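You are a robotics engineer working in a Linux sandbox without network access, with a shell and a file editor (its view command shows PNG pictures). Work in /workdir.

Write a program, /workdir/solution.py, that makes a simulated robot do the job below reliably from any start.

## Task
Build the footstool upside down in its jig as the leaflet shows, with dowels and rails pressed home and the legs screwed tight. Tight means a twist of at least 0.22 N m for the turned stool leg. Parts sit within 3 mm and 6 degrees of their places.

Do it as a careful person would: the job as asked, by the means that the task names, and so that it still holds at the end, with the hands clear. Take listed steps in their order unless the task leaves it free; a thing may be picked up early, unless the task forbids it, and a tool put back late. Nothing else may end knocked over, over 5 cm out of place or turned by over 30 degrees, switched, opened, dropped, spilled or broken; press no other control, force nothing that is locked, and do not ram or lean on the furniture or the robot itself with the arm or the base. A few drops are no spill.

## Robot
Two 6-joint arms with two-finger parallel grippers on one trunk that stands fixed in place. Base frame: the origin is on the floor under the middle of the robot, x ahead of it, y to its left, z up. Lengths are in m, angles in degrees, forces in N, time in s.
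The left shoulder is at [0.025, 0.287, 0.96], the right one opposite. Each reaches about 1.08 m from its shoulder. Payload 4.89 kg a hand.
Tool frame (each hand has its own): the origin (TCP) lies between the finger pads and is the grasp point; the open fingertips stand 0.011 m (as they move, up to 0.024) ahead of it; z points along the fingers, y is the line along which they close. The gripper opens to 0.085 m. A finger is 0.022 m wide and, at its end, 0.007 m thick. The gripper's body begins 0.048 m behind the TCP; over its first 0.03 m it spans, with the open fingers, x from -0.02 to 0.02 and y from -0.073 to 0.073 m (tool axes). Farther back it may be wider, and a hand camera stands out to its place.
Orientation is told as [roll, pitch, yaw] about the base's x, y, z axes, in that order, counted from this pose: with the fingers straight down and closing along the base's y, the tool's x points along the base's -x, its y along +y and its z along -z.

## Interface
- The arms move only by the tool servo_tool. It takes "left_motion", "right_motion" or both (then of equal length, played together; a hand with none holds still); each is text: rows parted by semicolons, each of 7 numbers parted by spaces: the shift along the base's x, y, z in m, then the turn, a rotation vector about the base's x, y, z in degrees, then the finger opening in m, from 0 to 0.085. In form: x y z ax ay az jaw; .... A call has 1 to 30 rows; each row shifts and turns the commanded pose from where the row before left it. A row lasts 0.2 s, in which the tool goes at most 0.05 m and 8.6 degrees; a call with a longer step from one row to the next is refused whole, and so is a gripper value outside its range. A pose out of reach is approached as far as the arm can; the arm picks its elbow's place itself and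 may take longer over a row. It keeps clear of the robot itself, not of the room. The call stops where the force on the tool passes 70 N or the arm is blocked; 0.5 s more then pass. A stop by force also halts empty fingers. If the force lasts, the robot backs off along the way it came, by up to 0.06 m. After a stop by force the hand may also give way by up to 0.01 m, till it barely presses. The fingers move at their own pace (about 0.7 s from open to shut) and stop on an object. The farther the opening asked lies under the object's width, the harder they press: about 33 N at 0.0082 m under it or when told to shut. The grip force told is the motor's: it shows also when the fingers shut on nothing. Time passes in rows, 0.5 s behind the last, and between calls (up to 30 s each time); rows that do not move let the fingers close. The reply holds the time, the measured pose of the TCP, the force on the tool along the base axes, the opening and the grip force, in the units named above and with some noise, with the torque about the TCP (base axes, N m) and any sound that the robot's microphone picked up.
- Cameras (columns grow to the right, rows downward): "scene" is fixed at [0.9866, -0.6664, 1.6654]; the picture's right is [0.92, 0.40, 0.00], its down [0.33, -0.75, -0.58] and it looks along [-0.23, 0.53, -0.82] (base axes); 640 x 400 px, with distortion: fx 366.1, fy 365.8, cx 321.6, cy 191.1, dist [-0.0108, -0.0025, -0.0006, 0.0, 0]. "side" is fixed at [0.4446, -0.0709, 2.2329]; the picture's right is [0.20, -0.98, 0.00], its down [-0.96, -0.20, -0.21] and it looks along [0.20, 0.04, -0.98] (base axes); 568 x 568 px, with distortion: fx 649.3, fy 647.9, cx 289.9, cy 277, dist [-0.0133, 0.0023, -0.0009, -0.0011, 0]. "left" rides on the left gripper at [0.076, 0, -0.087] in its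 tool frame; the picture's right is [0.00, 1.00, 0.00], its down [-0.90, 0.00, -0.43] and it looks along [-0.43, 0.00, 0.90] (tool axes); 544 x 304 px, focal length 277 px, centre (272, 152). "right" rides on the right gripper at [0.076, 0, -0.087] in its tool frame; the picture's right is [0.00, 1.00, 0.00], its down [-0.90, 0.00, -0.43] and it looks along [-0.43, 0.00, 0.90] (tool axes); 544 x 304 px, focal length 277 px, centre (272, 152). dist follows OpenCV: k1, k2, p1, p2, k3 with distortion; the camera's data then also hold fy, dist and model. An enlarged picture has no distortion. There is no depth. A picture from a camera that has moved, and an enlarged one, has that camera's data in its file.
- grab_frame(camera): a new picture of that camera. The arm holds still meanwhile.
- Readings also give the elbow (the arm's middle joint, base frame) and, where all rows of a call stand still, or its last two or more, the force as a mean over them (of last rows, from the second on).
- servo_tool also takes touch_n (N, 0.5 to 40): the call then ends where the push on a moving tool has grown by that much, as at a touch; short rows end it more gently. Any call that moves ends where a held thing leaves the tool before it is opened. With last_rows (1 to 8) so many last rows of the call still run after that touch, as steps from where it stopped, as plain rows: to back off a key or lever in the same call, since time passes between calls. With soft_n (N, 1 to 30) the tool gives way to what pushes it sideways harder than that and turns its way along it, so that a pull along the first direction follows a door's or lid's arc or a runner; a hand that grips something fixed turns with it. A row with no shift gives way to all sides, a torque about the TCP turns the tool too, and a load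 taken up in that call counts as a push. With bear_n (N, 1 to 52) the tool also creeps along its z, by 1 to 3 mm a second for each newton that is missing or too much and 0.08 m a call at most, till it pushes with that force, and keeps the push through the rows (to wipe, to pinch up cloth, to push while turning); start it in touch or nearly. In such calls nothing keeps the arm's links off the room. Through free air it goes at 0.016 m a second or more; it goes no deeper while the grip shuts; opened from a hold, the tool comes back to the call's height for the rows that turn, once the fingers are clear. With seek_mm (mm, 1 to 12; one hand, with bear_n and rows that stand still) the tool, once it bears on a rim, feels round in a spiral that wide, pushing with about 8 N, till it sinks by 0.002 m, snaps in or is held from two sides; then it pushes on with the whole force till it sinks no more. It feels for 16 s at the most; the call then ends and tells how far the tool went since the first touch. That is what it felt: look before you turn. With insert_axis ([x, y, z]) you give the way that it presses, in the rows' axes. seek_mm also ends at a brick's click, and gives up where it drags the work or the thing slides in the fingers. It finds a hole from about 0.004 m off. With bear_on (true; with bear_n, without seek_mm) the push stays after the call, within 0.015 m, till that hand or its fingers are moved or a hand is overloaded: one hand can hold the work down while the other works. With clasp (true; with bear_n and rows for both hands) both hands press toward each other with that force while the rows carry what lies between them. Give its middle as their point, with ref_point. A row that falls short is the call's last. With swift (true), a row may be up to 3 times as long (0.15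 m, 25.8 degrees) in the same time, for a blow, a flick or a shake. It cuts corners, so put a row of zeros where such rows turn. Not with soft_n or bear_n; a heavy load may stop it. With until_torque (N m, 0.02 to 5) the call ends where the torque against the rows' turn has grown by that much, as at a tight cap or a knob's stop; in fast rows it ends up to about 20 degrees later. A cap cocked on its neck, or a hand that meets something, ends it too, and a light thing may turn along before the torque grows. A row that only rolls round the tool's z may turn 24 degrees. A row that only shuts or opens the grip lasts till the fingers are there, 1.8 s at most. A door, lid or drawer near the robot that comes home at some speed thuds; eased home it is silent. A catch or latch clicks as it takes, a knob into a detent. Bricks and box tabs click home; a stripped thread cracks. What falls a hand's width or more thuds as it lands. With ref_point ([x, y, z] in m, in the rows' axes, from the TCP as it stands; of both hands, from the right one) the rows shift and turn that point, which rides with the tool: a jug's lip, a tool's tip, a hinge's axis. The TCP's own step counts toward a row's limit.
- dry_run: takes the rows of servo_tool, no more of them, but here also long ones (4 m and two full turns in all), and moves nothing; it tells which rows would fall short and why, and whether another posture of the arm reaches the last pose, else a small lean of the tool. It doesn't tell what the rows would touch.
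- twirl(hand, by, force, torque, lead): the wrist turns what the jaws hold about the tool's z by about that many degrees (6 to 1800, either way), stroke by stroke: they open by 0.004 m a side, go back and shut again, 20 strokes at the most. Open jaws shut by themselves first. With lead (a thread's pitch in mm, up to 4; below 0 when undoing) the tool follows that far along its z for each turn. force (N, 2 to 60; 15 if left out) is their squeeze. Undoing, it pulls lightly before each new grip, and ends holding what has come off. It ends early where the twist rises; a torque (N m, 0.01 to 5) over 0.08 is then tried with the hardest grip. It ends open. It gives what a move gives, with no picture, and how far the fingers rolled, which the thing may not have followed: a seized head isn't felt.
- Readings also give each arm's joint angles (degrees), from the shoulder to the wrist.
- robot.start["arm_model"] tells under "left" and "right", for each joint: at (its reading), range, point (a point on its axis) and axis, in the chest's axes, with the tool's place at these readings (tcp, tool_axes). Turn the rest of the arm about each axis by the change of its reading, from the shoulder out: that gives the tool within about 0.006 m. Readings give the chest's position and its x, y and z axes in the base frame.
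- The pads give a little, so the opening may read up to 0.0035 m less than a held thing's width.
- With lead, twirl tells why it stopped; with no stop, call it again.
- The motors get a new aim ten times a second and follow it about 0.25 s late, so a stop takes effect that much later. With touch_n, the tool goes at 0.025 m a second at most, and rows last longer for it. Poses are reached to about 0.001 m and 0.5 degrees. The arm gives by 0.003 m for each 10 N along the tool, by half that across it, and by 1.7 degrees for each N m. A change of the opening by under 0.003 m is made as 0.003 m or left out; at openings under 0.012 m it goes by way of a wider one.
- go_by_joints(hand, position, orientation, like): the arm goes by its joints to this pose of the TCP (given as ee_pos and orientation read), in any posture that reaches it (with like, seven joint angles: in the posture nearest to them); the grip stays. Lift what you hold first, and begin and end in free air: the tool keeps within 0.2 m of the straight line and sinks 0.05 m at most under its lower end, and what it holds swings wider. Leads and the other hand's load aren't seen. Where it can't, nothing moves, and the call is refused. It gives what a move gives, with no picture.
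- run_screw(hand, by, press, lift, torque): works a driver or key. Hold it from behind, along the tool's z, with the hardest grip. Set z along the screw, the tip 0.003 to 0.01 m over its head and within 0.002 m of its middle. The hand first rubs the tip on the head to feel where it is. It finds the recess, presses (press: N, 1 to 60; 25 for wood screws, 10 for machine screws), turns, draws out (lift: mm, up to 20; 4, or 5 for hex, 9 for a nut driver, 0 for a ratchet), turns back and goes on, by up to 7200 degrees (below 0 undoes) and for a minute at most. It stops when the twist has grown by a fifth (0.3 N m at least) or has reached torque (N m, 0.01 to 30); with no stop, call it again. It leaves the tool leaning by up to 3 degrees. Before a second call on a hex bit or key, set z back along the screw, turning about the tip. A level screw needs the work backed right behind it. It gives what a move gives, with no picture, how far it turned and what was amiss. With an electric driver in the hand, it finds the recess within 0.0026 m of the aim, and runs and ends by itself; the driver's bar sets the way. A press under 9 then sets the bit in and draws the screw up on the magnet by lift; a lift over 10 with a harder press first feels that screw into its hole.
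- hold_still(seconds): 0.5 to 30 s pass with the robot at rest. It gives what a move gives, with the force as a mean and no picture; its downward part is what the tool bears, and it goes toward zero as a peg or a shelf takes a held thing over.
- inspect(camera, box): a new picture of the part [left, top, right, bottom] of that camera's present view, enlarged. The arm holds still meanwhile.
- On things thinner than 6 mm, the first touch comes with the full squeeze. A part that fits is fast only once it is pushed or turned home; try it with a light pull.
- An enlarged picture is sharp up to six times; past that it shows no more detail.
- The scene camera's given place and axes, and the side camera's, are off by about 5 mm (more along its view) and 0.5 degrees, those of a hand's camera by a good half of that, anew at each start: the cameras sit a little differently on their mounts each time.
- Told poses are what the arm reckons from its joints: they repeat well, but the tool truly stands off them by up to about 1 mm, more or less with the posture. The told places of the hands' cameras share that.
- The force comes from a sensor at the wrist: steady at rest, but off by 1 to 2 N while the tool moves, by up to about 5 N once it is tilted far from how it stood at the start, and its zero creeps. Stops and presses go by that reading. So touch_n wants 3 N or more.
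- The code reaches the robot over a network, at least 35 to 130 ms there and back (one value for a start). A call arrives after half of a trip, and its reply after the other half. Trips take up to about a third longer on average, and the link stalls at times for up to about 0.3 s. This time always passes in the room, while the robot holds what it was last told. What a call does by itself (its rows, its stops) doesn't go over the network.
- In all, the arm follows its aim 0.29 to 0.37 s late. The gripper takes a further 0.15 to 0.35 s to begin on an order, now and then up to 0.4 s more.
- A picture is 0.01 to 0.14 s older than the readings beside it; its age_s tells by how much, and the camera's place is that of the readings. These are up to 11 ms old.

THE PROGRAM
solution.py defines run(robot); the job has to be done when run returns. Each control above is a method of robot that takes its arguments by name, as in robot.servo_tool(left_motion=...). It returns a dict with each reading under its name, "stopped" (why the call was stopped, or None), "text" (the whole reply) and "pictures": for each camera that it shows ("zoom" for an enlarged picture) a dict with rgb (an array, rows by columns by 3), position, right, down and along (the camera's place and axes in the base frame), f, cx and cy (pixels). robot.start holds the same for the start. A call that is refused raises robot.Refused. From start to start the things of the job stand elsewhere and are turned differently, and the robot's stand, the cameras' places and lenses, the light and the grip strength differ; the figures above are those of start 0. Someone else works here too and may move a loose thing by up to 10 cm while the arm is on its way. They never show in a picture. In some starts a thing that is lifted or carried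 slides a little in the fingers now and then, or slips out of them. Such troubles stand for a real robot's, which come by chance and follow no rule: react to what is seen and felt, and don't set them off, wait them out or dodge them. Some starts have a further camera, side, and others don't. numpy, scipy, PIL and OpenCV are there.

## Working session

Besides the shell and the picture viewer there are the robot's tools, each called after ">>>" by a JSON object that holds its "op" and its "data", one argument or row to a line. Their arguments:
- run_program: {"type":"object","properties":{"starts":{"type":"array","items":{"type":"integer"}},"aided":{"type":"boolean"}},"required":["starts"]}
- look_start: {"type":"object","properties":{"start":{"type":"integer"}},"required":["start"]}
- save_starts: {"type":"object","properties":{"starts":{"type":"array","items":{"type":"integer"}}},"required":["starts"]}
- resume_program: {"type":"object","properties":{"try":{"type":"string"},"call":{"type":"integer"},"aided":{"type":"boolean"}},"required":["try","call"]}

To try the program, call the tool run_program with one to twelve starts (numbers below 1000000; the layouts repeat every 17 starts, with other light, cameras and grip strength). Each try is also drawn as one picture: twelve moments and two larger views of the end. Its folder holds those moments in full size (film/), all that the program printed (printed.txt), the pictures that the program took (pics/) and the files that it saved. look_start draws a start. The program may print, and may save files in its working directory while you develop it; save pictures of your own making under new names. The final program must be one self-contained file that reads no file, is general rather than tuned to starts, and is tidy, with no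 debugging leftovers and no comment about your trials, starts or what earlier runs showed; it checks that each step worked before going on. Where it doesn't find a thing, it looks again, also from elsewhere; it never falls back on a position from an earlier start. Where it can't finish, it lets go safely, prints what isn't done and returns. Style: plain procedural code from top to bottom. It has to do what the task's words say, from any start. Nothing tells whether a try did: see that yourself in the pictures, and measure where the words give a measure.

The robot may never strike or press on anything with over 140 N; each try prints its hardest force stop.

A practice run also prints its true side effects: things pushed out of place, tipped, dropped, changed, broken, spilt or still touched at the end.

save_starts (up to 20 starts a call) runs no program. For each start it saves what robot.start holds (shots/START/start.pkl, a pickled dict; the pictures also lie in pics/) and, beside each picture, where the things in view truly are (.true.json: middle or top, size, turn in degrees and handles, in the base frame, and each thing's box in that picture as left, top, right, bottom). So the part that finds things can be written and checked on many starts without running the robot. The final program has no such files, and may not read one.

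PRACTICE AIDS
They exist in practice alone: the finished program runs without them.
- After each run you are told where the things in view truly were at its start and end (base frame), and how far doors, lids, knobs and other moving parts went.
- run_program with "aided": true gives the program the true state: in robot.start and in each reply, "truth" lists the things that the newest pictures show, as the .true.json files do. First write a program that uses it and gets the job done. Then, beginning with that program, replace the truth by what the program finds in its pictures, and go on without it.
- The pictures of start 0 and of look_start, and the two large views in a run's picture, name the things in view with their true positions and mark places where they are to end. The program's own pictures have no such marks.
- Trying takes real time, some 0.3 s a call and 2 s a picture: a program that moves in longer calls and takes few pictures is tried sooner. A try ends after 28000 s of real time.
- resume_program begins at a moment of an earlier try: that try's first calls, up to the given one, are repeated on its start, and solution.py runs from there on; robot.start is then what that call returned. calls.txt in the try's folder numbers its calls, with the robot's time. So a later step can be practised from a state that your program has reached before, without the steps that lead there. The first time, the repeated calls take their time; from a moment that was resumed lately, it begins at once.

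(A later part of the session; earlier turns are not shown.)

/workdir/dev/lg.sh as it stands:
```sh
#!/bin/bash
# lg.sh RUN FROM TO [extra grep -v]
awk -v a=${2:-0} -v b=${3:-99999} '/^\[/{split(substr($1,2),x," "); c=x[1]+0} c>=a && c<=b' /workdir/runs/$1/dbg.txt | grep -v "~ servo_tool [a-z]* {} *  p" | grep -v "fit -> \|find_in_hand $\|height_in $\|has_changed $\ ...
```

>>> {"op": "run_program", "data": {
  "starts": [26,27,28,29,30,31,32,33,34],
  "aided": true
}}

```text
start 26: the program ran to its end; ended at 2154 s after 961 calls; force stops 0; side effects: none; picture: runs/025_start26/film.png
truly, at the start (base frame, m): bored corner block middle [0.668, -0.143, 0.756], turned 1.0 degrees; bored corner block middle [0.881, -0.435, 0.756], turned 171.0 degrees; bored corner block middle [0.65, -0.222, 0.756], turned -101.0 degrees; bored corner block middle [0.851, -0.22, 0.756], turned 108.0 degrees; fluted dowel middle [0.982, -0.162, 0.755], turned -16.0 degrees; fluted dowel middle [0.703, -0.396, 0.755], turned 39.0 degrees; fluted dowel middle [0.932, -0.054, 0.755], turned 106.0 degrees; fluted dowel middle [0.938, 0.009, 0.755], turned -160.0 degrees; fluted dowel middle [0.693, -0.083, 0.755], turned 112.0 degrees; fluted dowel middle [0.776, -0.373, 0.755], turned -160.0 degrees; fluted dowel middle [0.76, -0.159, 0.755], turned -51.0 degrees; fluted dowel middle [0.72, -0.27, 0.755], turned -111.0 degrees; long stool rail middle [0.841, 0.579, 0.757], turned 178.0 degrees; long stool rail middle [0.811, 0.447, 0.757], turned -6.0 degrees; short stool rail middle [0.797, 0.32, 0.757], turned -104.0 degrees; short stool rail middle [0.725, 0.385, 0.757], turned -85.0 degrees
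truly, at the end (base frame, m): bored corner block middle [0.717, 0.202, 0.773], turned 45.0 degrees; bored corner block middle [0.86, -0.003, 0.773], turned -135.0 degrees; bored corner block middle [0.862, 0.201, 0.773], turned -45.0 degrees; bored corner block middle [0.716, -0.002, 0.773], turned 135.0 degrees; fluted dowel middle [0.689, 0.029, 0.761], turned 0.0 degrees; fluted dowel middle [0.749, -0.031, 0.761], turned 147.0 degrees; fluted dowel middle [0.889, 0.029, 0.761], turned 93.0 degrees; fluted dowel middle [0.829, -0.031, 0.761], turned 173.0 degrees; fluted dowel middle [0.889, 0.169, 0.761], turned 126.0 degrees; fluted dowel middle [0.749, 0.229, 0.761], turned 170.0 degrees; fluted dowel middle [0.829, 0.229, 0.761], turned -20.0 degrees; fluted dowel middle [0.689, 0.169, 0.761], turned -51.0 degrees; long stool rail middle [0.889, 0.099, 0.775], turned 90.0 degrees; long stool rail middle [0.689, 0.099, 0.775], turned -90.0 degrees; short stool rail middle [0.789, -0.031, 0.775], turned -90.0 degrees; short stool rail middle [0.789, 0.229, 0.775], turned -90.0 degrees
Looking again: the leg does not come tight.
The footstool is built.

start 27: the program ran to its end; ended at 2061 s after 909 calls; force stops 0; side effects: none; picture: runs/025_start27/film.png
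truly, at the start (base frame, m): bored corner block middle [0.609, -0.153, 0.756], turned 39.0 degrees; bored corner block middle [0.738, -0.402, 0.756], turned 174.0 degrees; bored corner block middle [0.809, -0.315, 0.756], turned 157.0 degrees; bored corner block middle [0.677, -0.296, 0.756], turned -79.0 degrees; fluted dowel middle [0.729, -0.241, 0.755], turned 8.0 degrees; fluted dowel middle [0.939, 0.011, 0.755], turned 66.0 degrees; fluted dowel middle [0.958, -0.104, 0.755], turned 153.0 degrees; fluted dowel middle [0.639, -0.514, 0.755], turned -123.0 degrees; fluted dowel middle [0.66, -0.376, 0.755], turned -103.0 degrees; fluted dowel middle [0.94, -0.236, 0.755], turned 176.0 degrees; fluted dowel middle [0.979, -0.443, 0.755], turned -150.0 degrees; fluted dowel middle [0.686, -0.549, 0.755], turned -114.0 degrees; long stool rail middle [0.795, 0.398, 0.757], turned -179.0 degrees; long stool rail middle [0.8, 0.292, 0.757], turned 6.0 degrees; short stool rail middle [0.87, 0.157, 0.757], turned -110.0 degrees; short stool rail middle [0.835, 0.23, 0.757], turned -91.0 degrees
truly, at the end (base frame, m): bored corner block middle [0.861, 0.052, 0.773], turned -44.0 degrees; bored corner block middle [0.719, -0.152, 0.773], turned 135.0 degrees; bored corner block middle [0.862, -0.151, 0.773], turned -135.0 degrees; bored corner block middle [0.717, 0.052, 0.773], turned 46.0 degrees; fluted dowel middle [0.829, 0.081, 0.761], turned 38.0 degrees; fluted dowel middle [0.691, -0.12, 0.761], turned 50.0 degrees; fluted dowel middle [0.89, 0.021, 0.761], turned -176.0 degrees; fluted dowel middle [0.831, -0.179, 0.761], turned -93.0 degrees; fluted dowel middle [0.749, 0.08, 0.761], turned -70.0 degrees; fluted dowel middle [0.751, -0.18, 0.761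], turned -168.0 degrees; fluted dowel middle [0.69, 0.02, 0.761], turned -117.0 degrees; long stool rail middle [0.89, -0.049, 0.775], turned 91.0 degrees; long stool rail middle [0.69, -0.05, 0.775], turned -89.0 degrees; short stool rail middle [0.791, -0.18, 0.775], turned -90.0 degrees; short stool rail middle [0.789, 0.08, 0.775], turned -89.0 degrees; turned stool leg middle [0.719, 0.05, 0.864], turned 47.0 degrees
The footstool is built.

start 28: the program ran to its end; ended at 1898 s after 855 calls; force stops 0; side effects: none; picture: runs/025_start28/film.png
truly, at the start (base frame, m): bored corner block middle [0.827, -0.521, 0.756], turned 70.0 degrees; bored corner block middle [0.595, -0.344, 0.756], turned 56.0 degrees; bored corner block middle [0.808, -0.303, 0.756], turned -167.0 degrees; bored corner block middle [0.68, -0.266, 0.756], turned 87.0 degrees; fluted dowel middle [0.873, -0.315, 0.745], turned -84.0 degrees; fluted dowel middle [0.626, -0.072, 0.755], turned 95.0 degrees; fluted dowel middle [0.63, -0.149, 0.755], turned -5.0 degrees; fluted dowel middle [0.647, -0.424, 0.755], turned 116.0 degrees; fluted dowel middle [0.722, -0.292, 0.755], turned -116.0 degrees; fluted dowel middle [0.628, -0.267, 0.755], turned 110.0 degrees; fluted dowel middle [1.029, -0.378, 0.755], turned 60.0 degrees; fluted dowel middle [0.829, -0.178, 0.755], turned -161.0 degrees; long stool rail middle [0.844, 0.378, 0.757], turned -13.0 degrees; long stool rail middle [0.846, 0.487, 0.757], turned 16.0 degrees; short stool rail middle [0.724, 0.242, 0.757], turned -70.0 degrees; short stool rail middle [0.911, 0.25, 0.757], turned -130.0 degrees
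truly, at the end (base frame, m): bored corner block middle [0.862, 0.103, 0.773], turned -44.0 degrees; bored corner block middle [0.719, -0.103, 0.773], turned 135.0 degrees; bored corner block middle [0.863, -0.102, 0.773], turned -136.0 degrees; bored corner block middle [0.718, 0.102, 0.773], turned 45.0 degrees; fluted dowel middle [0.751, -0.13, 0.761], turned 66.0 degrees; fluted dowel middle [0.83, 0.13, 0.761], turned 94.0 degrees; fluted dowel middle [0.89, 0.071, 0.761], turned 10.0 degrees; fluted dowel middle [0.831, -0.13, 0.761], turned 148.0 degrees; fluted dowel middle [0.75, 0.13, 0.761], turned -82.0 degrees; fluted dowel middle [0.891, -0.069, 0.761], turned 126.0 degrees; fluted dowel middle [0.691, -0.071, 0.761], turned 77.0 degrees; fluted dowel middle [0.69, 0.069, 0.761], turned -143.0 degrees; long stool rail middle [0.89, 0.001, 0.775], turned -90.0 degrees; long stool rail middle [0.69, -0.001, 0.775], turned -90.0 degrees; short stool rail middle [0.789, 0.13, 0.775], turned -90.0 degrees; short stool rail middle [0.791, -0.13, 0.775], turned -90.0 degrees
The footstool is built.

start 29: the program ran to its end; ended at 2479 s after 1072 calls; force stops 0; side effects: none; picture: runs/025_start29/film.png
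truly, at the start (base frame, m): bored corner block middle [0.727, -0.331, 0.756], turned -110.0 degrees; bored corner block middle [0.623, -0.381, 0.756], turned 95.0 degrees; bored corner block middle [0.795, -0.544, 0.756], turned -160.0 degrees; bored corner block middle [1.009, -0.302, 0.756], turned 72.0 degrees; fluted dowel middle [0.657, -0.315, 0.755], turned -114.0 degrees; fluted dowel middle [0.646, -0.159, 0.755], turned 121.0 degrees; fluted dowel middle [0.645, -0.193, 0.755], turned 47.0 degrees; fluted dowel middle [0.85, -0.346, 0.755], turned 148.0 degrees; fluted dowel middle [0.948, 0.039, 0.755], turned -79.0 degrees; fluted dowel middle [0.875, -0.525, 0.755], turned 12.0 degrees; fluted dowel middle [0.947, -0.074, 0.755], turned 16.0 degrees; fluted dowel middle [0.959, -0.2, 0.755], turned -81.0 degrees; long stool rail middle [0.782, 0.33, 0.757], turned 1.0 degrees; long stool rail middle [0.776, 0.283, 0.757], turned -1.0 degrees; short stool rail middle [0.734, 0.428, 0.757], turned -87.0 degrees; short stool rail middle [0.847, 0.181, 0.757], turned 51.0 degrees
truly, at the end (base frame, m): bored corner block middle [0.864, 0.052, 0.773], turned -45.0 degrees; bored corner block middle [0.719, 0.052, 0.773], turned 45.0 degrees; bored corner block middle [0.862, -0.153, 0.773], turned -135.0 degrees; bored corner block middle [0.719, -0.151, 0.773], turned 133.0 degrees; fluted dowel middle [0.89, -0.12, 0.761], turned -101.0 degrees; fluted dowel middle [0.751, 0.08, 0.761], turned 138.0 degrees; fluted dowel middle [0.831, 0.08, 0.761], turned 72.0 degrees; fluted dowel middle [0.83, -0.18, 0.761], turned -167.0 degrees; fluted dowel middle [0.75, -0.18, 0.761], turned -106.0 degrees; fluted dowel middle [0.69, -0.12, 0.761], turned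 166.0 degrees; fluted dowel middle [0.691, 0.02, 0.761], turned 31.0 degrees; fluted dowel middle [0.891, 0.02, 0.761], turned -66.0 degrees; long stool rail middle [0.691, -0.05, 0.775], turned -90.0 degrees; long stool rail middle [0.891, -0.05, 0.775], turned -90.0 degrees; short stool rail middle [0.791, 0.08, 0.775], turned -90.0 degrees; short stool rail middle [0.79, -0.18, 0.775], turned 90.0 degrees
Looking again: a dowel slipped out of the fingers.
Looking again: a dowel slipped out of the fingers.
Looking again: something has been moved.
Looking again: the dowel does not go home.
Looking again: a block slipped out of the fingers.
Looking again: a block slipped out of the fingers.
Looking again: a leg slipped out of the fingers.
The footstool is built.

start 30: the program ran to its end; ended at 1922 s after 905 calls; force stops 0; side effects: none; picture: runs/025_start30/film.png
truly, at the start (base frame, m): bored corner block middle [0.637, -0.316, 0.756], turned 159.0 degrees; bored corner block middle [0.854, -0.431, 0.756], turned 154.0 degrees; bored corner block middle [0.805, -0.11, 0.756], turned 57.0 degrees; bored corner block middle [0.808, -0.209, 0.756], turned -2.0 degrees; fluted dowel middle [0.596, -0.183, 0.755], turned 55.0 degrees; fluted dowel middle [0.633, -0.066, 0.755], turned -170.0 degrees; fluted dowel middle [0.806, -0.266, 0.755], turned 179.0 degrees; fluted dowel middle [0.864, -0.139, 0.755], turned -157.0 degrees; fluted dowel middle [0.739, -0.088, 0.755], turned -56.0 degrees; fluted dowel middle [0.935, -0.06, 0.755], turned 114.0 degrees; fluted dowel middle [0.949, -0.404, 0.755], turned 107.0 degrees; fluted dowel middle [0.887, -0.085, 0.755], turned 66.0 degrees; long stool rail middle [0.784, 0.559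, 0.757], turned 17.0 degrees; long stool rail middle [0.836, 0.439, 0.757], turned -9.0 degrees; short stool rail middle [0.73, 0.32, 0.757], turned 93.0 degrees; short stool rail middle [0.817, 0.376, 0.757], turned -93.0 degrees
truly, at the end (base frame, m): bored corner block middle [0.718, 0.202, 0.773], turned 45.0 degrees; bored corner block middle [0.719, -0.002, 0.773], turned 135.0 degrees; bored corner block middle [0.863, 0.203, 0.773], turned -45.0 degrees; bored corner block middle [0.863, -0.002, 0.773], turned -135.0 degrees; fluted dowel middle [0.691, 0.029, 0.761], turned 71.0 degrees; fluted dowel middle [0.89, 0.17, 0.761], turned -154.0 degrees; fluted dowel middle [0.69, 0.169, 0.761], turned 177.0 degrees; fluted dowel middle [0.831, -0.03, 0.761], turned -159.0 degrees; fluted dowel middle [0.83, 0.23, 0.761], turned -22.0 degrees; fluted dowel middle [0.891, 0.03, 0.761], turned 116.0 degrees; fluted dowel middle [0.75, 0.23, 0.761], turned 156.0 degrees; fluted dowel middle [0.751, -0.03, 0.761], turned 84.0 degrees; long stool rail middle [0.691, 0.099, 0.775], turned -90.0 degrees; long stool rail middle [0.891, 0.1, 0.775], turned -90.0 degrees; short stool rail middle [0.791, -0.03, 0.775], turned 90.0 degrees; short stool rail middle [0.79, 0.23, 0.775], turned -90.0 degrees
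The footstool is built.

start 31: the program ran to its end; ended at 1889 s after 859 calls; force stops 0; side effects: none; picture: runs/025_start31/film.png
truly, at the start (base frame, m): bored corner block middle [0.627, -0.346, 0.756], turned 13.0 degrees; bored corner block middle [0.668, -0.176, 0.756], turned -4.0 degrees; bored corner block middle [0.667, -0.266, 0.756], turned 21.0 degrees; bored corner block middle [0.804, -0.23, 0.756], turned 25.0 degrees; fluted dowel middle [0.69, -0.42, 0.755], turned 28.0 degrees; fluted dowel middle [0.807, -0.158, 0.755], turned 114.0 degrees; fluted dowel middle [0.86, -0.169, 0.755], turned 0.0 degrees; fluted dowel middle [0.811, -0.455, 0.755], turned -60.0 degrees; fluted dowel middle [0.9, -0.306, 0.755], turned -121.0 degrees; fluted dowel middle [0.983, -0.17, 0.755], turned -107.0 degrees; fluted dowel middle [0.874, -0.142, 0.755], turned -165.0 degrees; fluted dowel middle [0.923, -0.145, 0.755], turned 42.0 degrees; long stool rail middle [0.742, 0.559, 0.757], turned -139.0 degrees; long stool rail middle [0.825, 0.399, 0.757], turned 13.0 degrees; short stool rail middle [0.8, 0.264, 0.757], turned 79.0 degrees; short stool rail middle [0.858, 0.325, 0.757], turned 89.0 degrees
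truly, at the end (base frame, m): bored corner block middle [0.719, -0.053, 0.773], turned 136.0 degrees; bored corner block middle [0.863, 0.152, 0.773], turned -45.0 degrees; bored corner block middle [0.864, -0.053, 0.773], turned -135.0 degrees; bored corner block middle [0.718, 0.151, 0.773], turned 45.0 degrees; fluted dowel middle [0.75, 0.179, 0.761], turned 29.0 degrees; fluted dowel middle [0.89, 0.12, 0.761], turned 132.0 degrees; fluted dowel middle [0.831, -0.081, 0.761], turned 1.0 degrees; fluted dowel middle [0.891, -0.02, 0.761], turned -42.0 degrees; fluted dowel middle [0.751, -0.081, 0.761], turned -104.0 degrees; fluted dowel middle [0.83, 0.179, 0.761], turned -90.0 degrees; fluted dowel middle [0.69, 0.119, 0.761], turned -122.0 degrees; long stool rail middle [0.691, 0.049, 0.775], turned 90.0 degrees; long stool rail middle [0.891, 0.05, 0.775], turned 90.0 degrees; short stool rail middle [0.79, 0.18, 0.775], turned 90.0 degrees; short stool rail middle [0.791, -0.081, 0.775], turned 90.0 degrees; turned stool leg middle [0.72, 0.149, 0.864], turned 49.0 degrees
The footstool is built.

start 32: the program ran to its end; ended at 2068 s after 908 calls; force stops 0; side effects: none; picture: runs/025_start32/film.png
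truly, at the start (base frame, m): bored corner block middle [0.645, -0.15, 0.756], turned 3.0 degrees; bored corner block middle [0.75, -0.27, 0.756], turned -103.0 degrees; bored corner block middle [1.071, -0.252, 0.756], turned 93.0 degrees; bored corner block middle [0.641, -0.403, 0.756], turned -70.0 degrees; fluted dowel middle [0.85, -0.425, 0.755], turned -177.0 degrees; fluted dowel middle [0.965, -0.167, 0.754], turned 96.0 degrees; fluted dowel middle [0.886, -0.312, 0.755], turned -14.0 degrees; fluted dowel middle [0.75, -0.197, 0.755], turned -6.0 degrees; fluted dowel middle [0.914, -0.314, 0.755], turned 59.0 degrees; fluted dowel middle [0.67, -0.288, 0.755], turned 4.0 degrees; fluted dowel middle [0.961, -0.117, 0.755], turned 116.0 degrees; fluted dowel middle [0.839, -0.127, 0.755], turned -85.0 degrees; long stool rail middle [0.88, 0.563, 0.757], turned 44.0 degrees; long stool rail middle [0.761, 0.377, 0.757], turned 2.0 degrees; short stool rail middle [0.82, 0.236, 0.757], turned -93.0 degrees; short stool rail middle [0.892, 0.295, 0.757], turned 86.0 degrees
truly, at the end (base frame, m): bored corner block middle [0.862, 0.153, 0.773], turned -44.0 degrees; bored corner block middle [0.719, 0.153, 0.773], turned 45.0 degrees; bored corner block middle [0.719, -0.052, 0.773], turned 135.0 degrees; bored corner block middle [0.864, -0.052, 0.773], turned -135.0 degrees; fluted dowel middle [0.831, -0.079, 0.761], turned -146.0 degrees; fluted dowel middle [0.691, -0.02, 0.761], turned 118.0 degrees; fluted dowel middle [0.751, -0.079, 0.761], turned 2.0 degrees; fluted dowel middle [0.83, 0.181, 0.761], turned 41.0 degrees; fluted dowel middle [0.691, 0.12, 0.761], turned 76.0 degrees; fluted dowel middle [0.891, 0.121, 0.761], turned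 37.0 degrees; fluted dowel middle [0.891, -0.019, 0.761], turned 132.0 degrees; fluted dowel middle [0.75, 0.18, 0.761], turned -99.0 degrees; long stool rail middle [0.691, 0.05, 0.775], turned 90.0 degrees; long stool rail middle [0.891, 0.051, 0.775], turned 90.0 degrees; short stool rail middle [0.79, 0.181, 0.775], turned -90.0 degrees; short stool rail middle [0.791, -0.079, 0.775], turned 90.0 degrees
Looking again: a short rail slipped out of the fingers.
The footstool is built.

start 33: the program ran to its end; ended at 5094 s after 1904 calls; force stops 0; side effects: none; picture: runs/025_start33/film.png
truly, at the start (base frame, m): bored corner block middle [0.644, -0.06, 0.756], turned 68.0 degrees; bored corner block middle [0.685, -0.299, 0.756], turned -74.0 degrees; bored corner block middle [0.844, -0.227, 0.756], turned 15.0 degrees; bored corner block middle [0.866, -0.34, 0.756], turned -8.0 degrees; fluted dowel middle [0.774, -0.308, 0.755], turned 51.0 degrees; fluted dowel middle [0.997, 0.026, 0.745], turned 88.0 degrees; fluted dowel middle [0.812, -0.481, 0.755], turned 6.0 degrees; fluted dowel middle [0.856, -0.515, 0.755], turned -122.0 degrees; fluted dowel middle [1.024, 0.069, 0.755], turned 30.0 degrees; fluted dowel middle [0.865, -0.476, 0.755], turned 55.0 degrees; fluted dowel middle [1.019, -0.253, 0.755], turned -33.0 degrees; fluted dowel middle [0.944, -0.501, 0.755], turned -120.0 degrees; long stool rail middle [0.881, 0.402, 0.757], turned -8.0 degrees; long stool rail middle [0.872, 0.336, 0.757], turned 2.0 degrees; short stool rail middle [0.849, 0.221, 0.757], turned -99.0 degrees; short stool rail middle [0.909, 0.284, 0.757], turned -88.0 degrees
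truly, at the end (base frame, m): bored corner block middle [0.912, 0.103, 0.773], turned -45.0 degrees; bored corner block middle [0.91, -0.101, 0.773], turned -134.0 degrees; bored corner block middle [0.766, -0.101, 0.773], turned 135.0 degrees; bored corner block middle [0.767, 0.103, 0.773], turned 45.0 degrees; fluted dowel middle [0.739, -0.069, 0.761], turned -130.0 degrees; fluted dowel middle [0.879, -0.129, 0.761], turned 20.0 degrees; fluted dowel middle [0.939, -0.069, 0.761], turned -92.0 degrees; fluted dowel middle [0.739, 0.071, 0.761], turned 14.0 degrees; fluted dowel middle [0.799, 0.131, 0.761], turned 87.0 degrees; fluted dowel middle [0.799, -0.129, 0.761], turned -51.0 degrees; fluted dowel middle [0.939, 0.071, 0.761], turned -118.0 degrees; long stool rail middle [0.939, 0.001, 0.775], turned -90.0 degrees; long stool rail middle [0.739, 0.001, 0.775], turned -90.0 degrees; short stool rail middle [0.839, 0.131, 0.775], turned -90.0 degrees; short stool rail middle [0.839, -0.129, 0.775], turned -91.0 degrees; turned stool leg middle [0.909, 0.101, 0.864], turned -172.0 degrees
Looking again: the leg does not come tight.
Looking again: the fingers did not close on the leg.
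Looking again: the fingers did not close on the leg.
Looking again: the leg does not come tight.
Looking again: the leg does not come tight.
Looking again: the leg does not come tight.
Looking again: the leg does not come tight.
Looking again: the leg does not come tight.
Looking again: the leg does not come tight.

start 34: the program ran to its end; ended at 1877 s after 845 calls; force stops 0; side effects: none; picture: runs/025_start34/film.png
truly, at the start (base frame, m): bored corner block middle [0.696, -0.213, 0.756], turned -109.0 degrees; bored corner block middle [0.826, -0.496, 0.756], turned 15.0 degrees; bored corner block middle [0.825, -0.207, 0.756], turned -57.0 degrees; bored corner block middle [0.819, -0.302, 0.756], turned 3.0 degrees; fluted dowel middle [0.674, -0.41, 0.755], turned 54.0 degrees; fluted dowel middle [0.647, -0.135, 0.755], turned -28.0 degrees; fluted dowel middle [0.981, -0.067, 0.755], turned 131.0 degrees; fluted dowel middle [0.643, -0.181, 0.755], turned -101.0 degrees; fluted dowel middle [0.858, -0.346, 0.755], turned 30.0 degrees; fluted dowel middle [0.967, -0.474, 0.755], turned -118.0 degrees; fluted dowel middle [0.735, -0.293, 0.755], turned -112.0 degrees; fluted dowel middle [0.687, -0.494, 0.755], turned -7.0 degrees; long stool rail middle [0.83, 0.389, 0.757], turned -174.0 degrees; long stool rail middle [0.808, 0.328, 0.757], turned -1.0 degrees; short stool rail middle [0.767, 0.22, 0.757], turned -95.0 degrees; short stool rail middle [0.848, 0.275, 0.757], turned -95.0 degrees
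truly, at the end (base frame, m): bored corner block middle [0.862, 0.1, 0.773], turned -45.0 degrees; bored corner block middle [0.718, -0.103, 0.773], turned 135.0 degrees; bored corner block middle [0.862, -0.104, 0.773], turned -135.0 degrees; bored corner block middle [0.718, 0.101, 0.773], turned 46.0 degrees; fluted dowel middle [0.83, -0.131, 0.761], turned 70.0 degrees; fluted dowel middle [0.83, 0.129, 0.761], turned 1.0 degrees; fluted dowel middle [0.69, -0.071, 0.761], turned 147.0 degrees; fluted dowel middle [0.89, 0.069, 0.761], turned -86.0 degrees; fluted dowel middle [0.69, 0.069, 0.761], turned 62.0 degrees; fluted dowel middle [0.75, -0.131, 0.761], turned -71.0 degrees; fluted dowel middle [0.89, -0.071, 0.761], turned -96.0 degrees; fluted dowel middle [0.75, 0.129, 0.761], turned 38.0 degrees; long stool rail middle [0.89, -0.001, 0.775], turned -90.0 degrees; long stool rail middle [0.69, -0.001, 0.775], turned -90.0 degrees; short stool rail middle [0.79, 0.129, 0.775], turned -90.0 degrees; short stool rail middle [0.79, -0.131, 0.775], turned -90.0 degrees
The footstool is built.
```

```bash
cd /workdir; for s in 26 27 28 29 30 31 32 33 34; do echo "== $s"; grep -E 'twist_on ->|screw_tight' runs/025_start$s/dbg.txt | awk '/screw_tight/{printf "\n  [%s %s] ", $1, $5; next}{printf "%s ", $NF}'; echo; done | cut -c1-420
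```

```text
== 26

  [[603 ] 0.18 0.29 0.33 0.38 0.36 0.32 0.3 -0.01 
  [[675 ] 0.15 0.18 0.22 0.25 0.29 0.38 0.39 -0.01 
  [[743 ] 
  [[844 TROUBLE] 
  [[853 ] 0.29 0.32 0.43 0.46 0.41 0.36 0.3 0.06 
  [[905 ] 0.26 0.29 0.29 0.24 0.21 0.18 0.22 -0.01 0.39 0.4 0.34 0.31 0.27 0.21 0.15 -0.0 
== 27

  [[586 ] 0.03 0.03 0.03 0.03 0.05 0.05 0.03 -0.01 0.05 0.02 0.04 0.05 0.03 0.04 0.03 0.0 0.25 0.29 0.36 0.43 0.38 0.29 0.3 0.0 
  [[699 ] 0.11 0.15 0.18 0.2 0.27 0.33 0.37 0.0 
  [[771 ] 0.34 0.44 0.5 0.54 0.47 0.41 0.38 -0.01 
  [[848 ] 0.04 0.04 0.05 0.04 0.05 0.05 0.05 0.01 0.31 0.25 0.31 0.41 0.51 0.59 0.51 0.0 
== 28

  [[599 ] 0.39 0.36 0.35 0.31 0.27 0.21 0.15 -0.02 
  [[669 ] 0.18 0.2 0.27 0.33 0.38 0.39 0.38 -0.02 
  [[735 ] 0.24 0.29 0.37 0.33 0.3 0.27 0.22 0.0 
  [[799 ] 0.2 0.21 0.13 0.22 0.28 0.31 0.38 -0.0 0.31 0.28 0.26 0.19 0.18 0.28 0.35 0.0 
== 29

  [[700 ] 0.06 0.05 0.03 0.05 0.05 0.05 0.06 0.0 0.04 0.04 0.05 0.03 0.06 0.04 0.04 -0.02 0.03 0.03 0.03 -0.01 0.02 0.01 0.03 -0.03 0.01 0.04 0.0 0.01 0.04 0.03 -0.0 -0.04 0.14 0.19 0.22 0.18 0.11 0.24 0.25 -0.02 0.39 0.34 0.29 0.29 0.2 0.21 0.14 -0.02 
  [[853 ] 0.16 0.25 0.3 0.39 0.38 0.43 0.34 -0.02 
  [[935 ] 0.03 0.02 0.04 0.06 0.04 0.05 0.04 0.0 0.24 0.24 0.27 0.32 0.24 0.23 0.12 -0.01 0.38 0.39 0.45 0.37 0.34 0.29 0.24 -0.01 
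  [[1026 ] 0.18 0.17 0.23 0.35 0.4 0.43 0.38 -0.0 
== 30

  [[618 ] 0.23 0.26 0.21 0.21 0.19 0.19 0.26 -0.01 0.41 0.37 0.35 0.32 0.26 0.22 0.13 -0.01 
  [[697 ] 0.25 0.3 0.35 0.37 0.43 0.38 0.33 -0.01 
  [[767 ] 0.32 0.43 0.33 0.29 0.2 0.15 0.16 -0.05 
  [[857 ] 0.25 0.3 0.36 0.42 0.44 0.32 0.32 -0.01 
== 31

  [[586 ] 0.24 0.21 0.19 0.27 0.37 0.44 0.36 -0.0 
  [[663 ] 0.29 0.39 0.42 0.33 0.31 0.27 0.22 0.05 
  [[742 ] 0.17 0.17 0.25 0.35 0.37 0.43 0.41 -0.01 
  [[813 ] 0.15 0.2 0.21 0.32 0.34 0.4 0.43 -0.02 
== 32

  [[632 ] 0.14 0.15 0.21 0.24 0.15 0.18 0.24 -0.03 0.31 0.36 0.33 0.29 0.26 0.24 0.14 -0.02 
  [[714 ] 0.16 0.12 0.16 0.25 0.27 0.31 0.36 -0.07 
  [[794 ] 0.21 0.27 0.32 0.41 0.38 0.35 0.31 -0.01 
  [[862 ] 0.13 0.19 0.25 0.33 0.37 0.43 0.36 -0.03 
== 33

  [[612 ] -0.02 -0.0 -0.0 0.02 0.08 0.01 0.04 -0.01 -0.02 0.01 0.04 0.0 0.01 0.04 0.03 -0.02 -0.04 0.04 0.01 -0.01 0.02 0.0 0.02 -0.02 0.13 0.18 0.3 0.37 0.4 0.36 0.34 -0.03 
  [[749 ] 
  [[850 TROUBLE] 
  [[860 ] 
  [[954 TROUBLE] 
  [[984 ] 0.36 0.29 0.27 0.24 0.17 0.25 0.33 0.01 
  [[1055 ] 
  [[1134 TROUBLE] 
  [[1247 ] 
  [[1348 TROUBLE] 
  [[1359 ] 
  [[1459 TROUBLE] 
  [[1468 ] 
  [[1568 TROUBLE] 
  [[1577 ] 
  [[1677 TROUBLE] 
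  [[1686 ] 
  [[1786 TROUBLE] 
  [[1795 ] 
  [[1895 TROUBLE] 
== 34

  [[584 ] 0.15 0.2 0.27 0.33 0.37 0.4 0.39 -0.01 
  [[659 ] 0.24 0.29 0.34 0.36 0.44 0.45 0.42 0.01 
  [[728 ] 0.27 0.35 0.38 0.44 0.36 0.37 0.31 -0.02 
  [[796 ] 0.29 0.26 0.21 0.2 0.3 0.36 0.39 -0.01 
```

View /workdir/runs/025_start33/film.png

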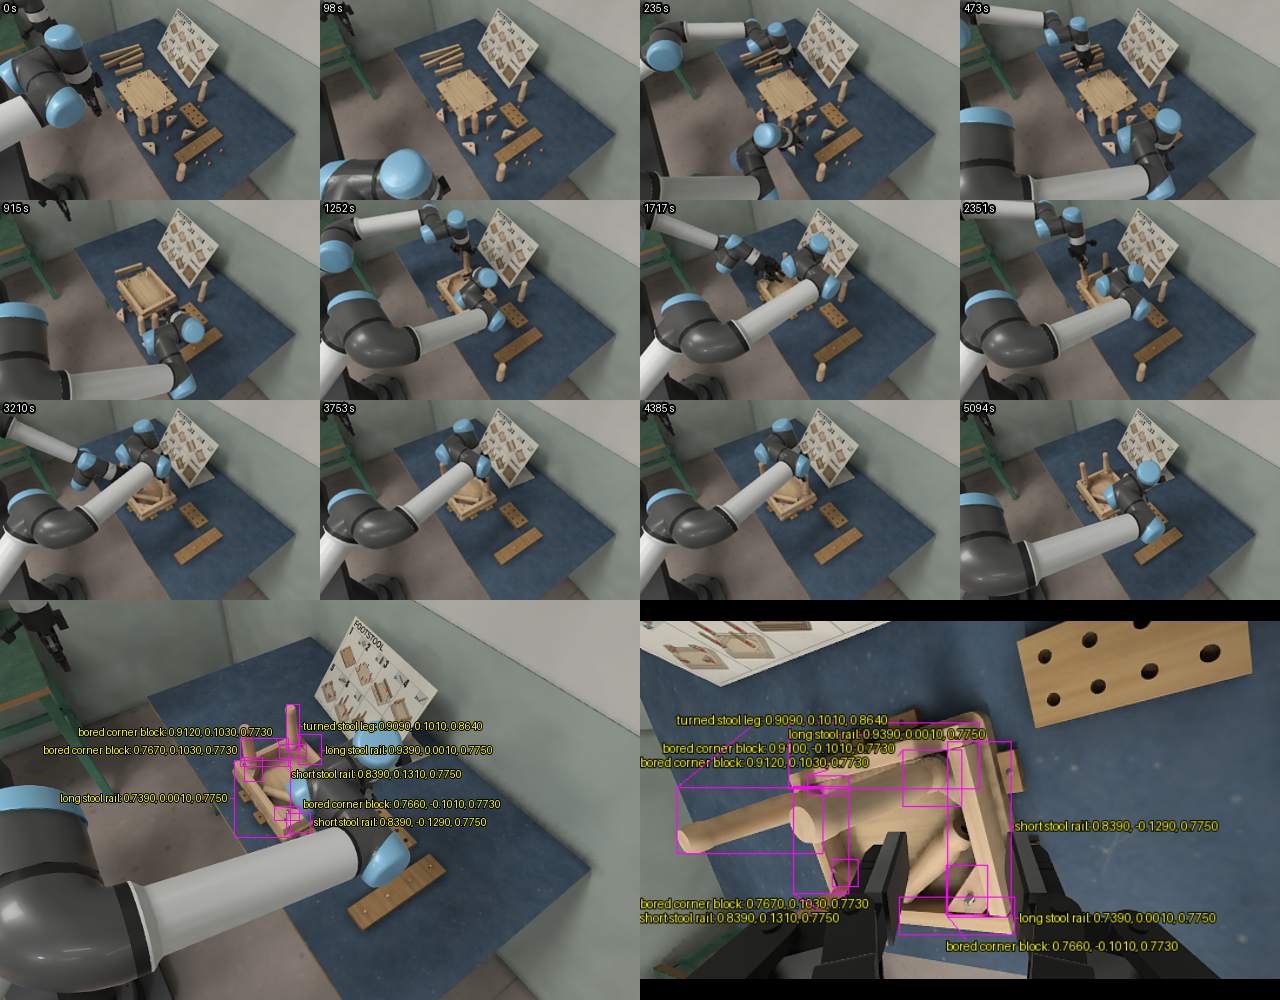

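```bash
cd /workdir
W=170 dev/lg.sh 025_start26 735 860 "height_in\|stool_views" | head -150
```

```text
[737 t=1545]   find_in_hand -> leg(860.4,1.9,880.5) z[0.002 0.002 1.   ]  off (-0.2,-0.1,-0.1) (0.0,-0.2,0.0) [1: s0.57 f0.57 n74]
[739 t=1551]   ~ right {'touch_n': 8} STOP:row 16: touch  p (854.0,1.2,936.3) F (-0.4,0.6,0.5) M [-0.11 -0.07 -0.03] w (28.9)
[743 t=1554] set_in -> leg(860.6,1.7,866.6) z[-0.  0.  1.] 
[743 t=1554] screw_tight 
[747 t=1570]   ~ left {'touch_n': 5}   p (852.9,-7.5,945.7) F (0.2,-2.2,-0.4) M [ 0.27 -0.01  0.09] w (49.8)
[748 t=1572]   ~ left {'touch_n': 5}   p (855.3,-4.7,934.3) F (-0.6,-1.2,-0.6) M [ 0.13 -0.12  0.03] w (49.8)
[750 t=1578]   ~ left {'until_torque': 0.25}   p (861.6,8.7,934.1) F (2.8,-0.7,2.4) M [0.23 0.07 0.02] w (29.3)
[754 t=1590]   ~ left {'until_torque': 0.25}   p (862.1,8.0,933.3) F (0.5,0.7,2.4) M [ 0.18  0.22 -0.08] w (29.3)
[758 t=1602]   ~ left {'until_torque': 0.25}   p (861.9,7.6,933.5) F (0.8,-3.0,3.1) M [ 0.18  0.14 -0.04] w (29.3)
[762 t=1614]   ~ left {'until_torque': 0.25}   p (862.3,7.7,932.5) F (-1.6,-4.1,3.1) M [ 0.14  0.14 -0.03] w (28.9)
[766 t=1626]   ~ left {'until_torque': 0.25}   p (862.1,7.6,933.0) F (1.1,-6.3,2.2) M [ 0.08  0.4  -0.05] w (28.9)
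[770 t=1639]   ~ left {'until_torque': 0.25}   p (861.7,6.9,932.5) F (-3.0,-8.6,1.7) M [ 0.13  0.07 -0.03] w (28.9)
[774 t=1651]   ~ left {'until_torque': 0.25}   p (861.9,5.9,933.3) F (-1.8,-14.1,4.0) M [ 0.02 -0.01 -0.03] w (28.9)
[778 t=1664]   ~ left {'until_torque': 0.25}   p (861.7,5.9,933.0) F (-1.3,-18.2,2.4) M [-0.12  0.17 -0.1 ] w (28.9)
[782 t=1676]   ~ left {'until_torque': 0.25}   p (861.7,7.3,936.2) F (-1.1,-22.3,5.2) M [-0.04  0.35 -0.09] w (28.9)
[786 t=1689]   ~ left {'until_torque': 0.25}   p (862.3,10.7,935.6) F (-4.8,-21.6,7.2) M [ 0.01  0.11 -0.07] w (28.9)
[790 t=1702]   ~ left {'until_torque': 0.25}   p (862.0,10.4,934.9) F (-1.3,-22.9,6.1) M [-0.01  0.22 -0.08] w (28.9)
[794 t=1715]   ~ left {'until_torque': 0.25}   p (862.1,10.9,938.1) F (-4.7,-22.7,7.3) M [-0.11  0.07 -0.03] w (28.9)
[798 t=1728]   ~ left {'until_torque': 0.25}   p (861.9,10.7,935.2) F (-1.8,-21.8,7.6) M [-0.06  0.18 -0.05] w (28.9)
[802 t=1740]   ~ left {'until_torque': 0.25}   p (862.1,10.1,934.5) F (-4.6,-23.1,8.0) M [ 0.08  0.19 -0.09] w (28.9)
[806 t=1754]   ~ left {'until_torque': 0.25}   p (862.1,9.7,935.7) F (-6.2,-19.8,7.0) M [ 0.    0.16 -0.06] w (28.9)
[810 t=1766]   ~ left {'until_torque': 0.25}   p (861.9,10.0,934.7) F (-3.5,-21.1,7.9) M [-0.08  0.1  -0.04] w (28.9)
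[814 t=1779]   ~ left {'until_torque': 0.25}   p (862.1,9.4,935.7) F (-6.6,-21.5,8.9) M [ 0.06  0.06 -0.05] w (28.9)
[818 t=1792]   ~ left {'until_torque': 0.25}   p (862.2,10.7,934.8) F (-4.9,-22.2,7.6) M [-0.02  0.15 -0.06] w (28.9)
[822 t=1805]   ~ left {'until_torque': 0.25}   p (862.2,10.1,934.6) F (-5.1,-21.7,7.0) M [-0.08  0.11 -0.04] w (28.9)
[826 t=1818]   ~ left {'until_torque': 0.25}   p (862.2,10.3,934.2) F (-5.0,-21.4,8.1) M [-0.1   0.14 -0.07] w (28.9)
[830 t=1832]   ~ left {'until_torque': 0.25}   p (862.4,11.4,938.4) F (-7.1,-19.0,7.1) M [-0.27  0.23 -0.08] w (28.9)
[834 t=1844]   ~ left {'until_torque': 0.25}   p (862.4,10.4,934.7) F (-3.7,-21.4,7.4) M [-0.06  0.16 -0.07] w (28.9)
[838 t=1858]   ~ left {'until_torque': 0.25}   p (861.9,9.9,934.7) F (-3.6,-22.0,7.7) M [-0.06  0.08 -0.05] w (28.9)
[842 t=1871]   ~ left {'until_torque': 0.25}   p (862.1,11.4,937.4) F (-5.2,-21.4,7.7) M [-0.2   0.09 -0.02] w (28.9)
[844 t=1878] screw_tight TROUBLE the leg does not come tight
[844 t=1878] clear_hands 
[845 t=1881]   ~ left {'touch_n': 10}   p (846.7,-4.0,978.9) F (-0.1,-1.5,-0.6) M [ 0.17 -0.04  0.04] w (40.7)
[845 t=1881] look_again (861.5,0.2,866.9)
[853 t=1896]   take_stock 4
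[853 t=1896] look_again -> missing []
   
[853 t=1896] === STEP {'dowel': 8, 'long rail': 2, 'short rail': 2, 'block': 4, 'leg': 2}
[853 t=1896] screw_tight 
[856 t=1901]   ~ left {'touch_n': 5}   p (850.6,-8.2,945.4) F (0.7,-1.0,-0.3) M [0.07 0.06 0.06] w (50.9)
[857 t=1902]   ~ left {'touch_n': 5}   p (853.6,-5.1,934.1) F (0.2,-1.2,0.7) M [0.09 0.04 0.06] w (50.9)
[859 t=1908]   ~ left {'until_torque': 0.25}   p (860.3,8.1,933.8) F (1.8,1.1,0.4) M [-0.04  0.07 -0.04] w (28.9)
```

```bash
cd /workdir; W=190 dev/lg.sh 025_start33 1030 1300 "height_in\|stool_views" | head -150; grep -n "pick " runs/025_start33/dbg.txt | grep leg | cut -c1-200
```

```text
[1033 t=2434]   ~ right {'touch_n': 5}   p (701.8,-488.1,894.6) F (0.1,-0.9,0.0) M [0.09 0.   0.02] w (40.0)
[1034 t=2435]   ~ right {'touch_n': 5}   p (705.5,-488.1,883.2) F (-0.4,-0.6,0.5) M [ 0.06 -0.05  0.01] w (40.0)
[1036 t=2439] pick -> width (29.2) look s0.36 n20 moved (-1.0,-1.2,0.1)
[1036 t=2439] set_in leg (910.0,-98.3,864.3)
[1039 t=2450]   post_watcher -> True (692.8,26.6,908.0)
[1041 t=2450]   find_in_hand -> leg(911.9,-98.1,891.9) z[-0.002  0.001  1.   ]  off (-0.9,0.0,-0.9) (0.0,-0.1,0.0) [1: s0.61 f0.65 n75]
[1045 t=2453]   find_in_hand -> leg(909.6,-100.3,880.7) z[0.003 0.004 1.   ]  off (-1.1,0.0,-0.7) (0.0,0.3,0.0) [1: s0.57 f0.63 n76]
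[1049 t=2456]   find_in_hand -> leg(910.1,-100.0,880.9) z[-0.001 -0.003  1.   ]  off (-1.1,0.0,-0.8) (0.0,0.4,0.0) [1: s0.55 f0.59 n76]
[1051 t=2462]   ~ right {'touch_n': 8} STOP:row 16: touch  p (903.6,-103.5,937.5) F (-0.3,-0.5,1.0) M [ 0.   -0.08  0.06] w (29.2)
[1055 t=2466] set_in -> leg(909.4,-99.4,867.1) z[-0. -0.  1.] 
[1055 t=2466] screw_tight 
[1059 t=2479]   ~ right {'touch_n': 5}   p (909.3,-112.4,946.2) F (0.0,-1.1,1.1) M [0.11 0.02 0.04] w (50.0)
[1060 t=2480]   ~ right {'touch_n': 5}   p (908.8,-107.4,935.3) F (0.4,-1.2,1.4) M [0.14 0.06 0.06] w (50.0)
[1062 t=2486]   ~ right {'until_torque': 0.25}   p (904.6,-94.5,935.2) F (3.7,-4.5,2.9) M [-0.14 -0.02  0.  ] w (28.8)
[1066 t=2499]   ~ right {'until_torque': 0.25}   p (905.2,-95.4,932.9) F (4.0,-7.2,1.9) M [0.   0.04 0.  ] w (28.8)
[1070 t=2512]   ~ right {'until_torque': 0.25}   p (905.9,-96.1,934.4) F (13.8,-10.6,2.1) M [-0.02  0.01  0.05] w (28.8)
[1074 t=2525]   ~ right {'until_torque': 0.25}   p (905.1,-96.9,935.3) F (11.7,-17.5,5.3) M [ 0.15 -0.14  0.01] w (28.8)
[1078 t=2538]   ~ right {'until_torque': 0.25}   p (903.6,-95.8,935.3) F (10.7,-24.2,6.5) M [ 0.04 -0.18 -0.01] w (28.8)
[1082 t=2552]   ~ right {'until_torque': 0.25}   p (902.1,-91.3,934.9) F (9.8,-22.4,5.4) M [ 0.04  0.04 -0.01] w (28.4)
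[1086 t=2565]   ~ right {'until_torque': 0.25}   p (903.3,-93.0,936.5) F (10.7,-23.7,6.3) M [ 0.   -0.06  0.  ] w (28.8)
[1090 t=2579]   ~ right {'until_torque': 0.25}   p (901.3,-90.9,938.4) F (9.8,-22.5,5.0) M [-0.04 -0.07 -0.03] w (28.8)
[1094 t=2592]   ~ right {'until_torque': 0.25}   p (902.8,-92.8,936.3) F (11.3,-24.7,7.3) M [ 0.   -0.13 -0.01] w (28.4)
[1098 t=2606]   ~ right {'until_torque': 0.25}   p (902.5,-91.3,936.3) F (10.9,-22.7,5.6) M [ 0.01 -0.13 -0.01] w (28.4)
[1102 t=2620]   ~ right {'until_torque': 0.25}   p (901.2,-89.9,940.0) F (9.5,-22.4,5.7) M [-0.04 -0.07 -0.02] w (28.8)
[1106 t=2633]   ~ right {'until_torque': 0.25}   p (903.5,-93.7,936.7) F (10.6,-23.1,6.5) M [-0.08 -0.04 -0.02] w (28.8)
[1110 t=2647]   ~ right {'until_torque': 0.25}   p (902.9,-91.9,938.0) F (11.6,-23.1,6.7) M [ 0.04 -0.06  0.  ] w (28.8)
[1114 t=2661]   ~ right {'until_torque': 0.25}   p (903.2,-92.0,935.4) F (10.8,-24.3,6.8) M [-0.06 -0.08  0.02] w (28.4)
[1118 t=2674]   ~ right {'until_torque': 0.25}   p (900.8,-89.5,940.5) F (10.2,-22.7,6.9) M [-0.05 -0.05 -0.02] w (28.4)
[1122 t=2688]   ~ right {'until_torque': 0.25}   p (903.2,-93.6,938.0) F (10.8,-24.3,6.6) M [-0.04 -0.02 -0.03] w (28.4)
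[1126 t=2701]   ~ right {'until_torque': 0.25}   p (903.2,-92.5,937.0) F (11.9,-25.9,7.8) M [-0.1  -0.09 -0.01] w (28.4)
[1130 t=2715]   ~ right {'until_torque': 0.25}   p (896.7,-79.3,933.1) F (-0.4,-2.4,1.2) M [-0.21  0.08 -0.03] w (28.8)
[1134 t=2725] screw_tight TROUBLE the fingers did not close on the leg
[1134 t=2725] clear_hands 
[1135 t=2728]   ~ right {'touch_n': 10}   p (909.5,-124.5,982.4) F (0.6,-1.1,0.7) M [0.16 0.09 0.04] w (40.0)
[1135 t=2728] look_again (908.5,-107.9,934.7)
[1145 t=2749]   take_stock 4
[1161 t=2780]   take_stock 12
[1187 t=2854]   take_stock 24
[1225 t=2957]   take_stock 42
[1225 t=2957] look_again -> missing [('leg', 1)]
   leg(1072.9,-212.6,815.3) z[0. 0. 1.] 
[1225 t=2957] === STEP {'dowel': 8, 'long rail': 2, 'short rail': 2, 'block': 4, 'leg': 2}
[1225 t=2957] pick right leg(1072.9,-212.6,815.3) z[0. 0. 1.]  grip(cost 2.2 tilt 45 p(-12.5,-0.0,69.5) lean 0) cost 2.8 goal (908.9,-99.1,864.0)
[1228 t=2996]   ~ right {'touch_n': 5}   p (1053.9,-224.1,893.7) F (0.8,-0.3,1.3) M [-0.07  0.15  0.  ] w (40.0)
[1229 t=2998]   ~ right {'touch_n': 5}   p (1063.1,-217.4,884.7) F (0.3,-0.1,0.7) M [-0.06  0.06 -0.04] w (40.0)
[1231 t=3001] pick -> width (29.2) look s0.74 n98 moved (0.1,-0.2,0.2)
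[1231 t=3001] set_in leg (908.9,-99.1,864.0)
[1232 t=3004]   ~ right {}  ['heard: thud'] p (898.6,-105.0,969.9) F (1.5,-0.4,1.0) M [-0.05  0.26  0.08] w (29.2)
[1235 t=3013]   post_watcher -> True (691.1,25.9,908.1)
[1237 t=3013]   find_in_hand -> leg(910.4,-98.5,891.7) z[-0.007  0.001  1.   ]  off (-0.1,-0.0,0.9) (-0.0,-0.0,-0.0) [1: s0.62 f0.68 n61]
[1241 t=3016]   find_in_hand -> leg(908.2,-100.0,881.9) z[ 0.005 -0.     1.   ]  off (-0.3,-0.1,1.1) (-0.0,0.3,-0.0) [1: s0.59 f0.61 n63]
[1243 t=3022]   ~ right {'touch_n': 8} STOP:row 16: touch  p (899.1,-105.4,938.5) F (1.6,-0.1,1.9) M [-0.09  0.17 -0.02] w (29.2)
[1247 t=3026] set_in -> leg(908.1,-99.7,867.0) z[-0. -0.  1.] 
[1247 t=3026] screw_tight 
[1251 t=3040]   ~ right {'touch_n': 5}   p (908.5,-111.6,946.6) F (1.1,-1.2,0.6) M [0.17 0.14 0.1 ] w (50.0)
[1252 t=3041]   ~ right {'touch_n': 5}   p (908.9,-107.0,934.4) F (1.2,-1.0,0.9) M [0.13 0.17 0.1 ] w (50.0)
[1254 t=3047]   ~ right {'until_torque': 0.25}   p (904.2,-94.2,934.3) F (4.9,-1.9,2.0) M [-0.01  0.15  0.02] w (28.8)
[1258 t=3060]   ~ right {'until_torque': 0.25}   p (904.6,-94.6,933.3) F (9.0,-3.9,0.6) M [-0.02  0.16  0.03] w (28.8)
[1262 t=3073]   ~ right {'until_torque': 0.25}   p (904.8,-95.0,934.1) F (12.5,-5.7,1.6) M [-0.14 -0.02  0.04] w (28.8)
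[1266 t=3086]   ~ right {'until_torque': 0.25}   p (905.1,-96.3,934.8) F (14.0,-13.3,3.4) M [-0.03  0.03  0.01] w (28.8)
[1270 t=3099]   ~ right {'until_torque': 0.25}   p (903.5,-95.9,935.6) F (16.6,-18.2,6.1) M [-0.12  0.02 -0.02] w (28.8)
[1274 t=3112]   ~ right {'until_torque': 0.25}   p (902.1,-93.4,933.6) F (13.0,-18.6,3.4) M [-0.11 -0.07 -0.01] w (28.8)
[1278 t=3126]   ~ right {'until_torque': 0.25}   p (901.2,-94.6,937.4) F (10.9,-23.2,6.9) M [-0.08 -0.14 -0.02] w (28.8)
[1282 t=3140]   ~ right {'until_torque': 0.25}   p (902.1,-92.0,934.4) F (14.8,-22.3,6.2) M [-0.02  0.04 -0.03] w (28.4)
[1286 t=3153]   ~ right {'until_torque': 0.25}   p (900.6,-91.5,939.0) F (11.4,-23.3,5.2) M [-0.07 -0.1  -0.05] w (28.8)
[1290 t=3167]   ~ right {'until_torque': 0.25}   p (902.1,-91.6,935.9) F (13.0,-22.3,6.2) M [ 0.02  0.01 -0.02] w (28.4)
[1294 t=3180]   ~ right {'until_torque': 0.25}   p (900.5,-90.7,938.8) F (11.1,-21.1,5.0) M [-0.16  0.04 -0.05] w (28.4)
[1298 t=3194]   ~ right {'until_torque': 0.25}   p (902.0,-91.9,937.0) F (11.2,-21.2,5.1) M [-0.09  0.05 -0.04] w (28.4)
1002:[586 t=1190 cpu=65] pick left leg(690.9,-209.7,815.3) z[-0. -0.  1.]  grip(cost 0.6 tilt 15 p(-6.0,-0.0,67.5) lean 0) cost 0.9 goal (911.0,99.6,864.1)
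1199:[727 t=1515 cpu=68] pick right leg(752.0,-232.9,815.3) z[-0. -0.  1.]  grip(cost 0.6 tilt 15 p(-6.0,-0.0,67.5) lean 0) cost 1.0 goal (909.7,-100.4,864.4)
1463:[963 t=2233 cpu=82] pick left leg(892.5,-77.9,866.6) z[-0.229  0.301  0.926]  grip(cost 0.0 tilt 0 p(-0.0,0.0,68.3) lean 0) cost 0.3 goal (769.4,100.9,864.5)
1557:[1029 t=2418 cpu=84] pick right leg(712.4,-486.9,815.3) z[0. 0. 1.]  grip(cost 0.6 tilt 15 p(-6.0,-0.0,67.5) lean 0) cost 1.1 goal (910.0,-98.3,864.3)
1751:[1225 t=2957 cpu=198] pick right leg(1072.9,-212.6,815.3) z[0. 0. 1.]  grip(cost 2.2 tilt 45 p(-12.5,-0.0,69.5) lean 0) cost 2.8 goal (908.9,-99.1,864.0)
```

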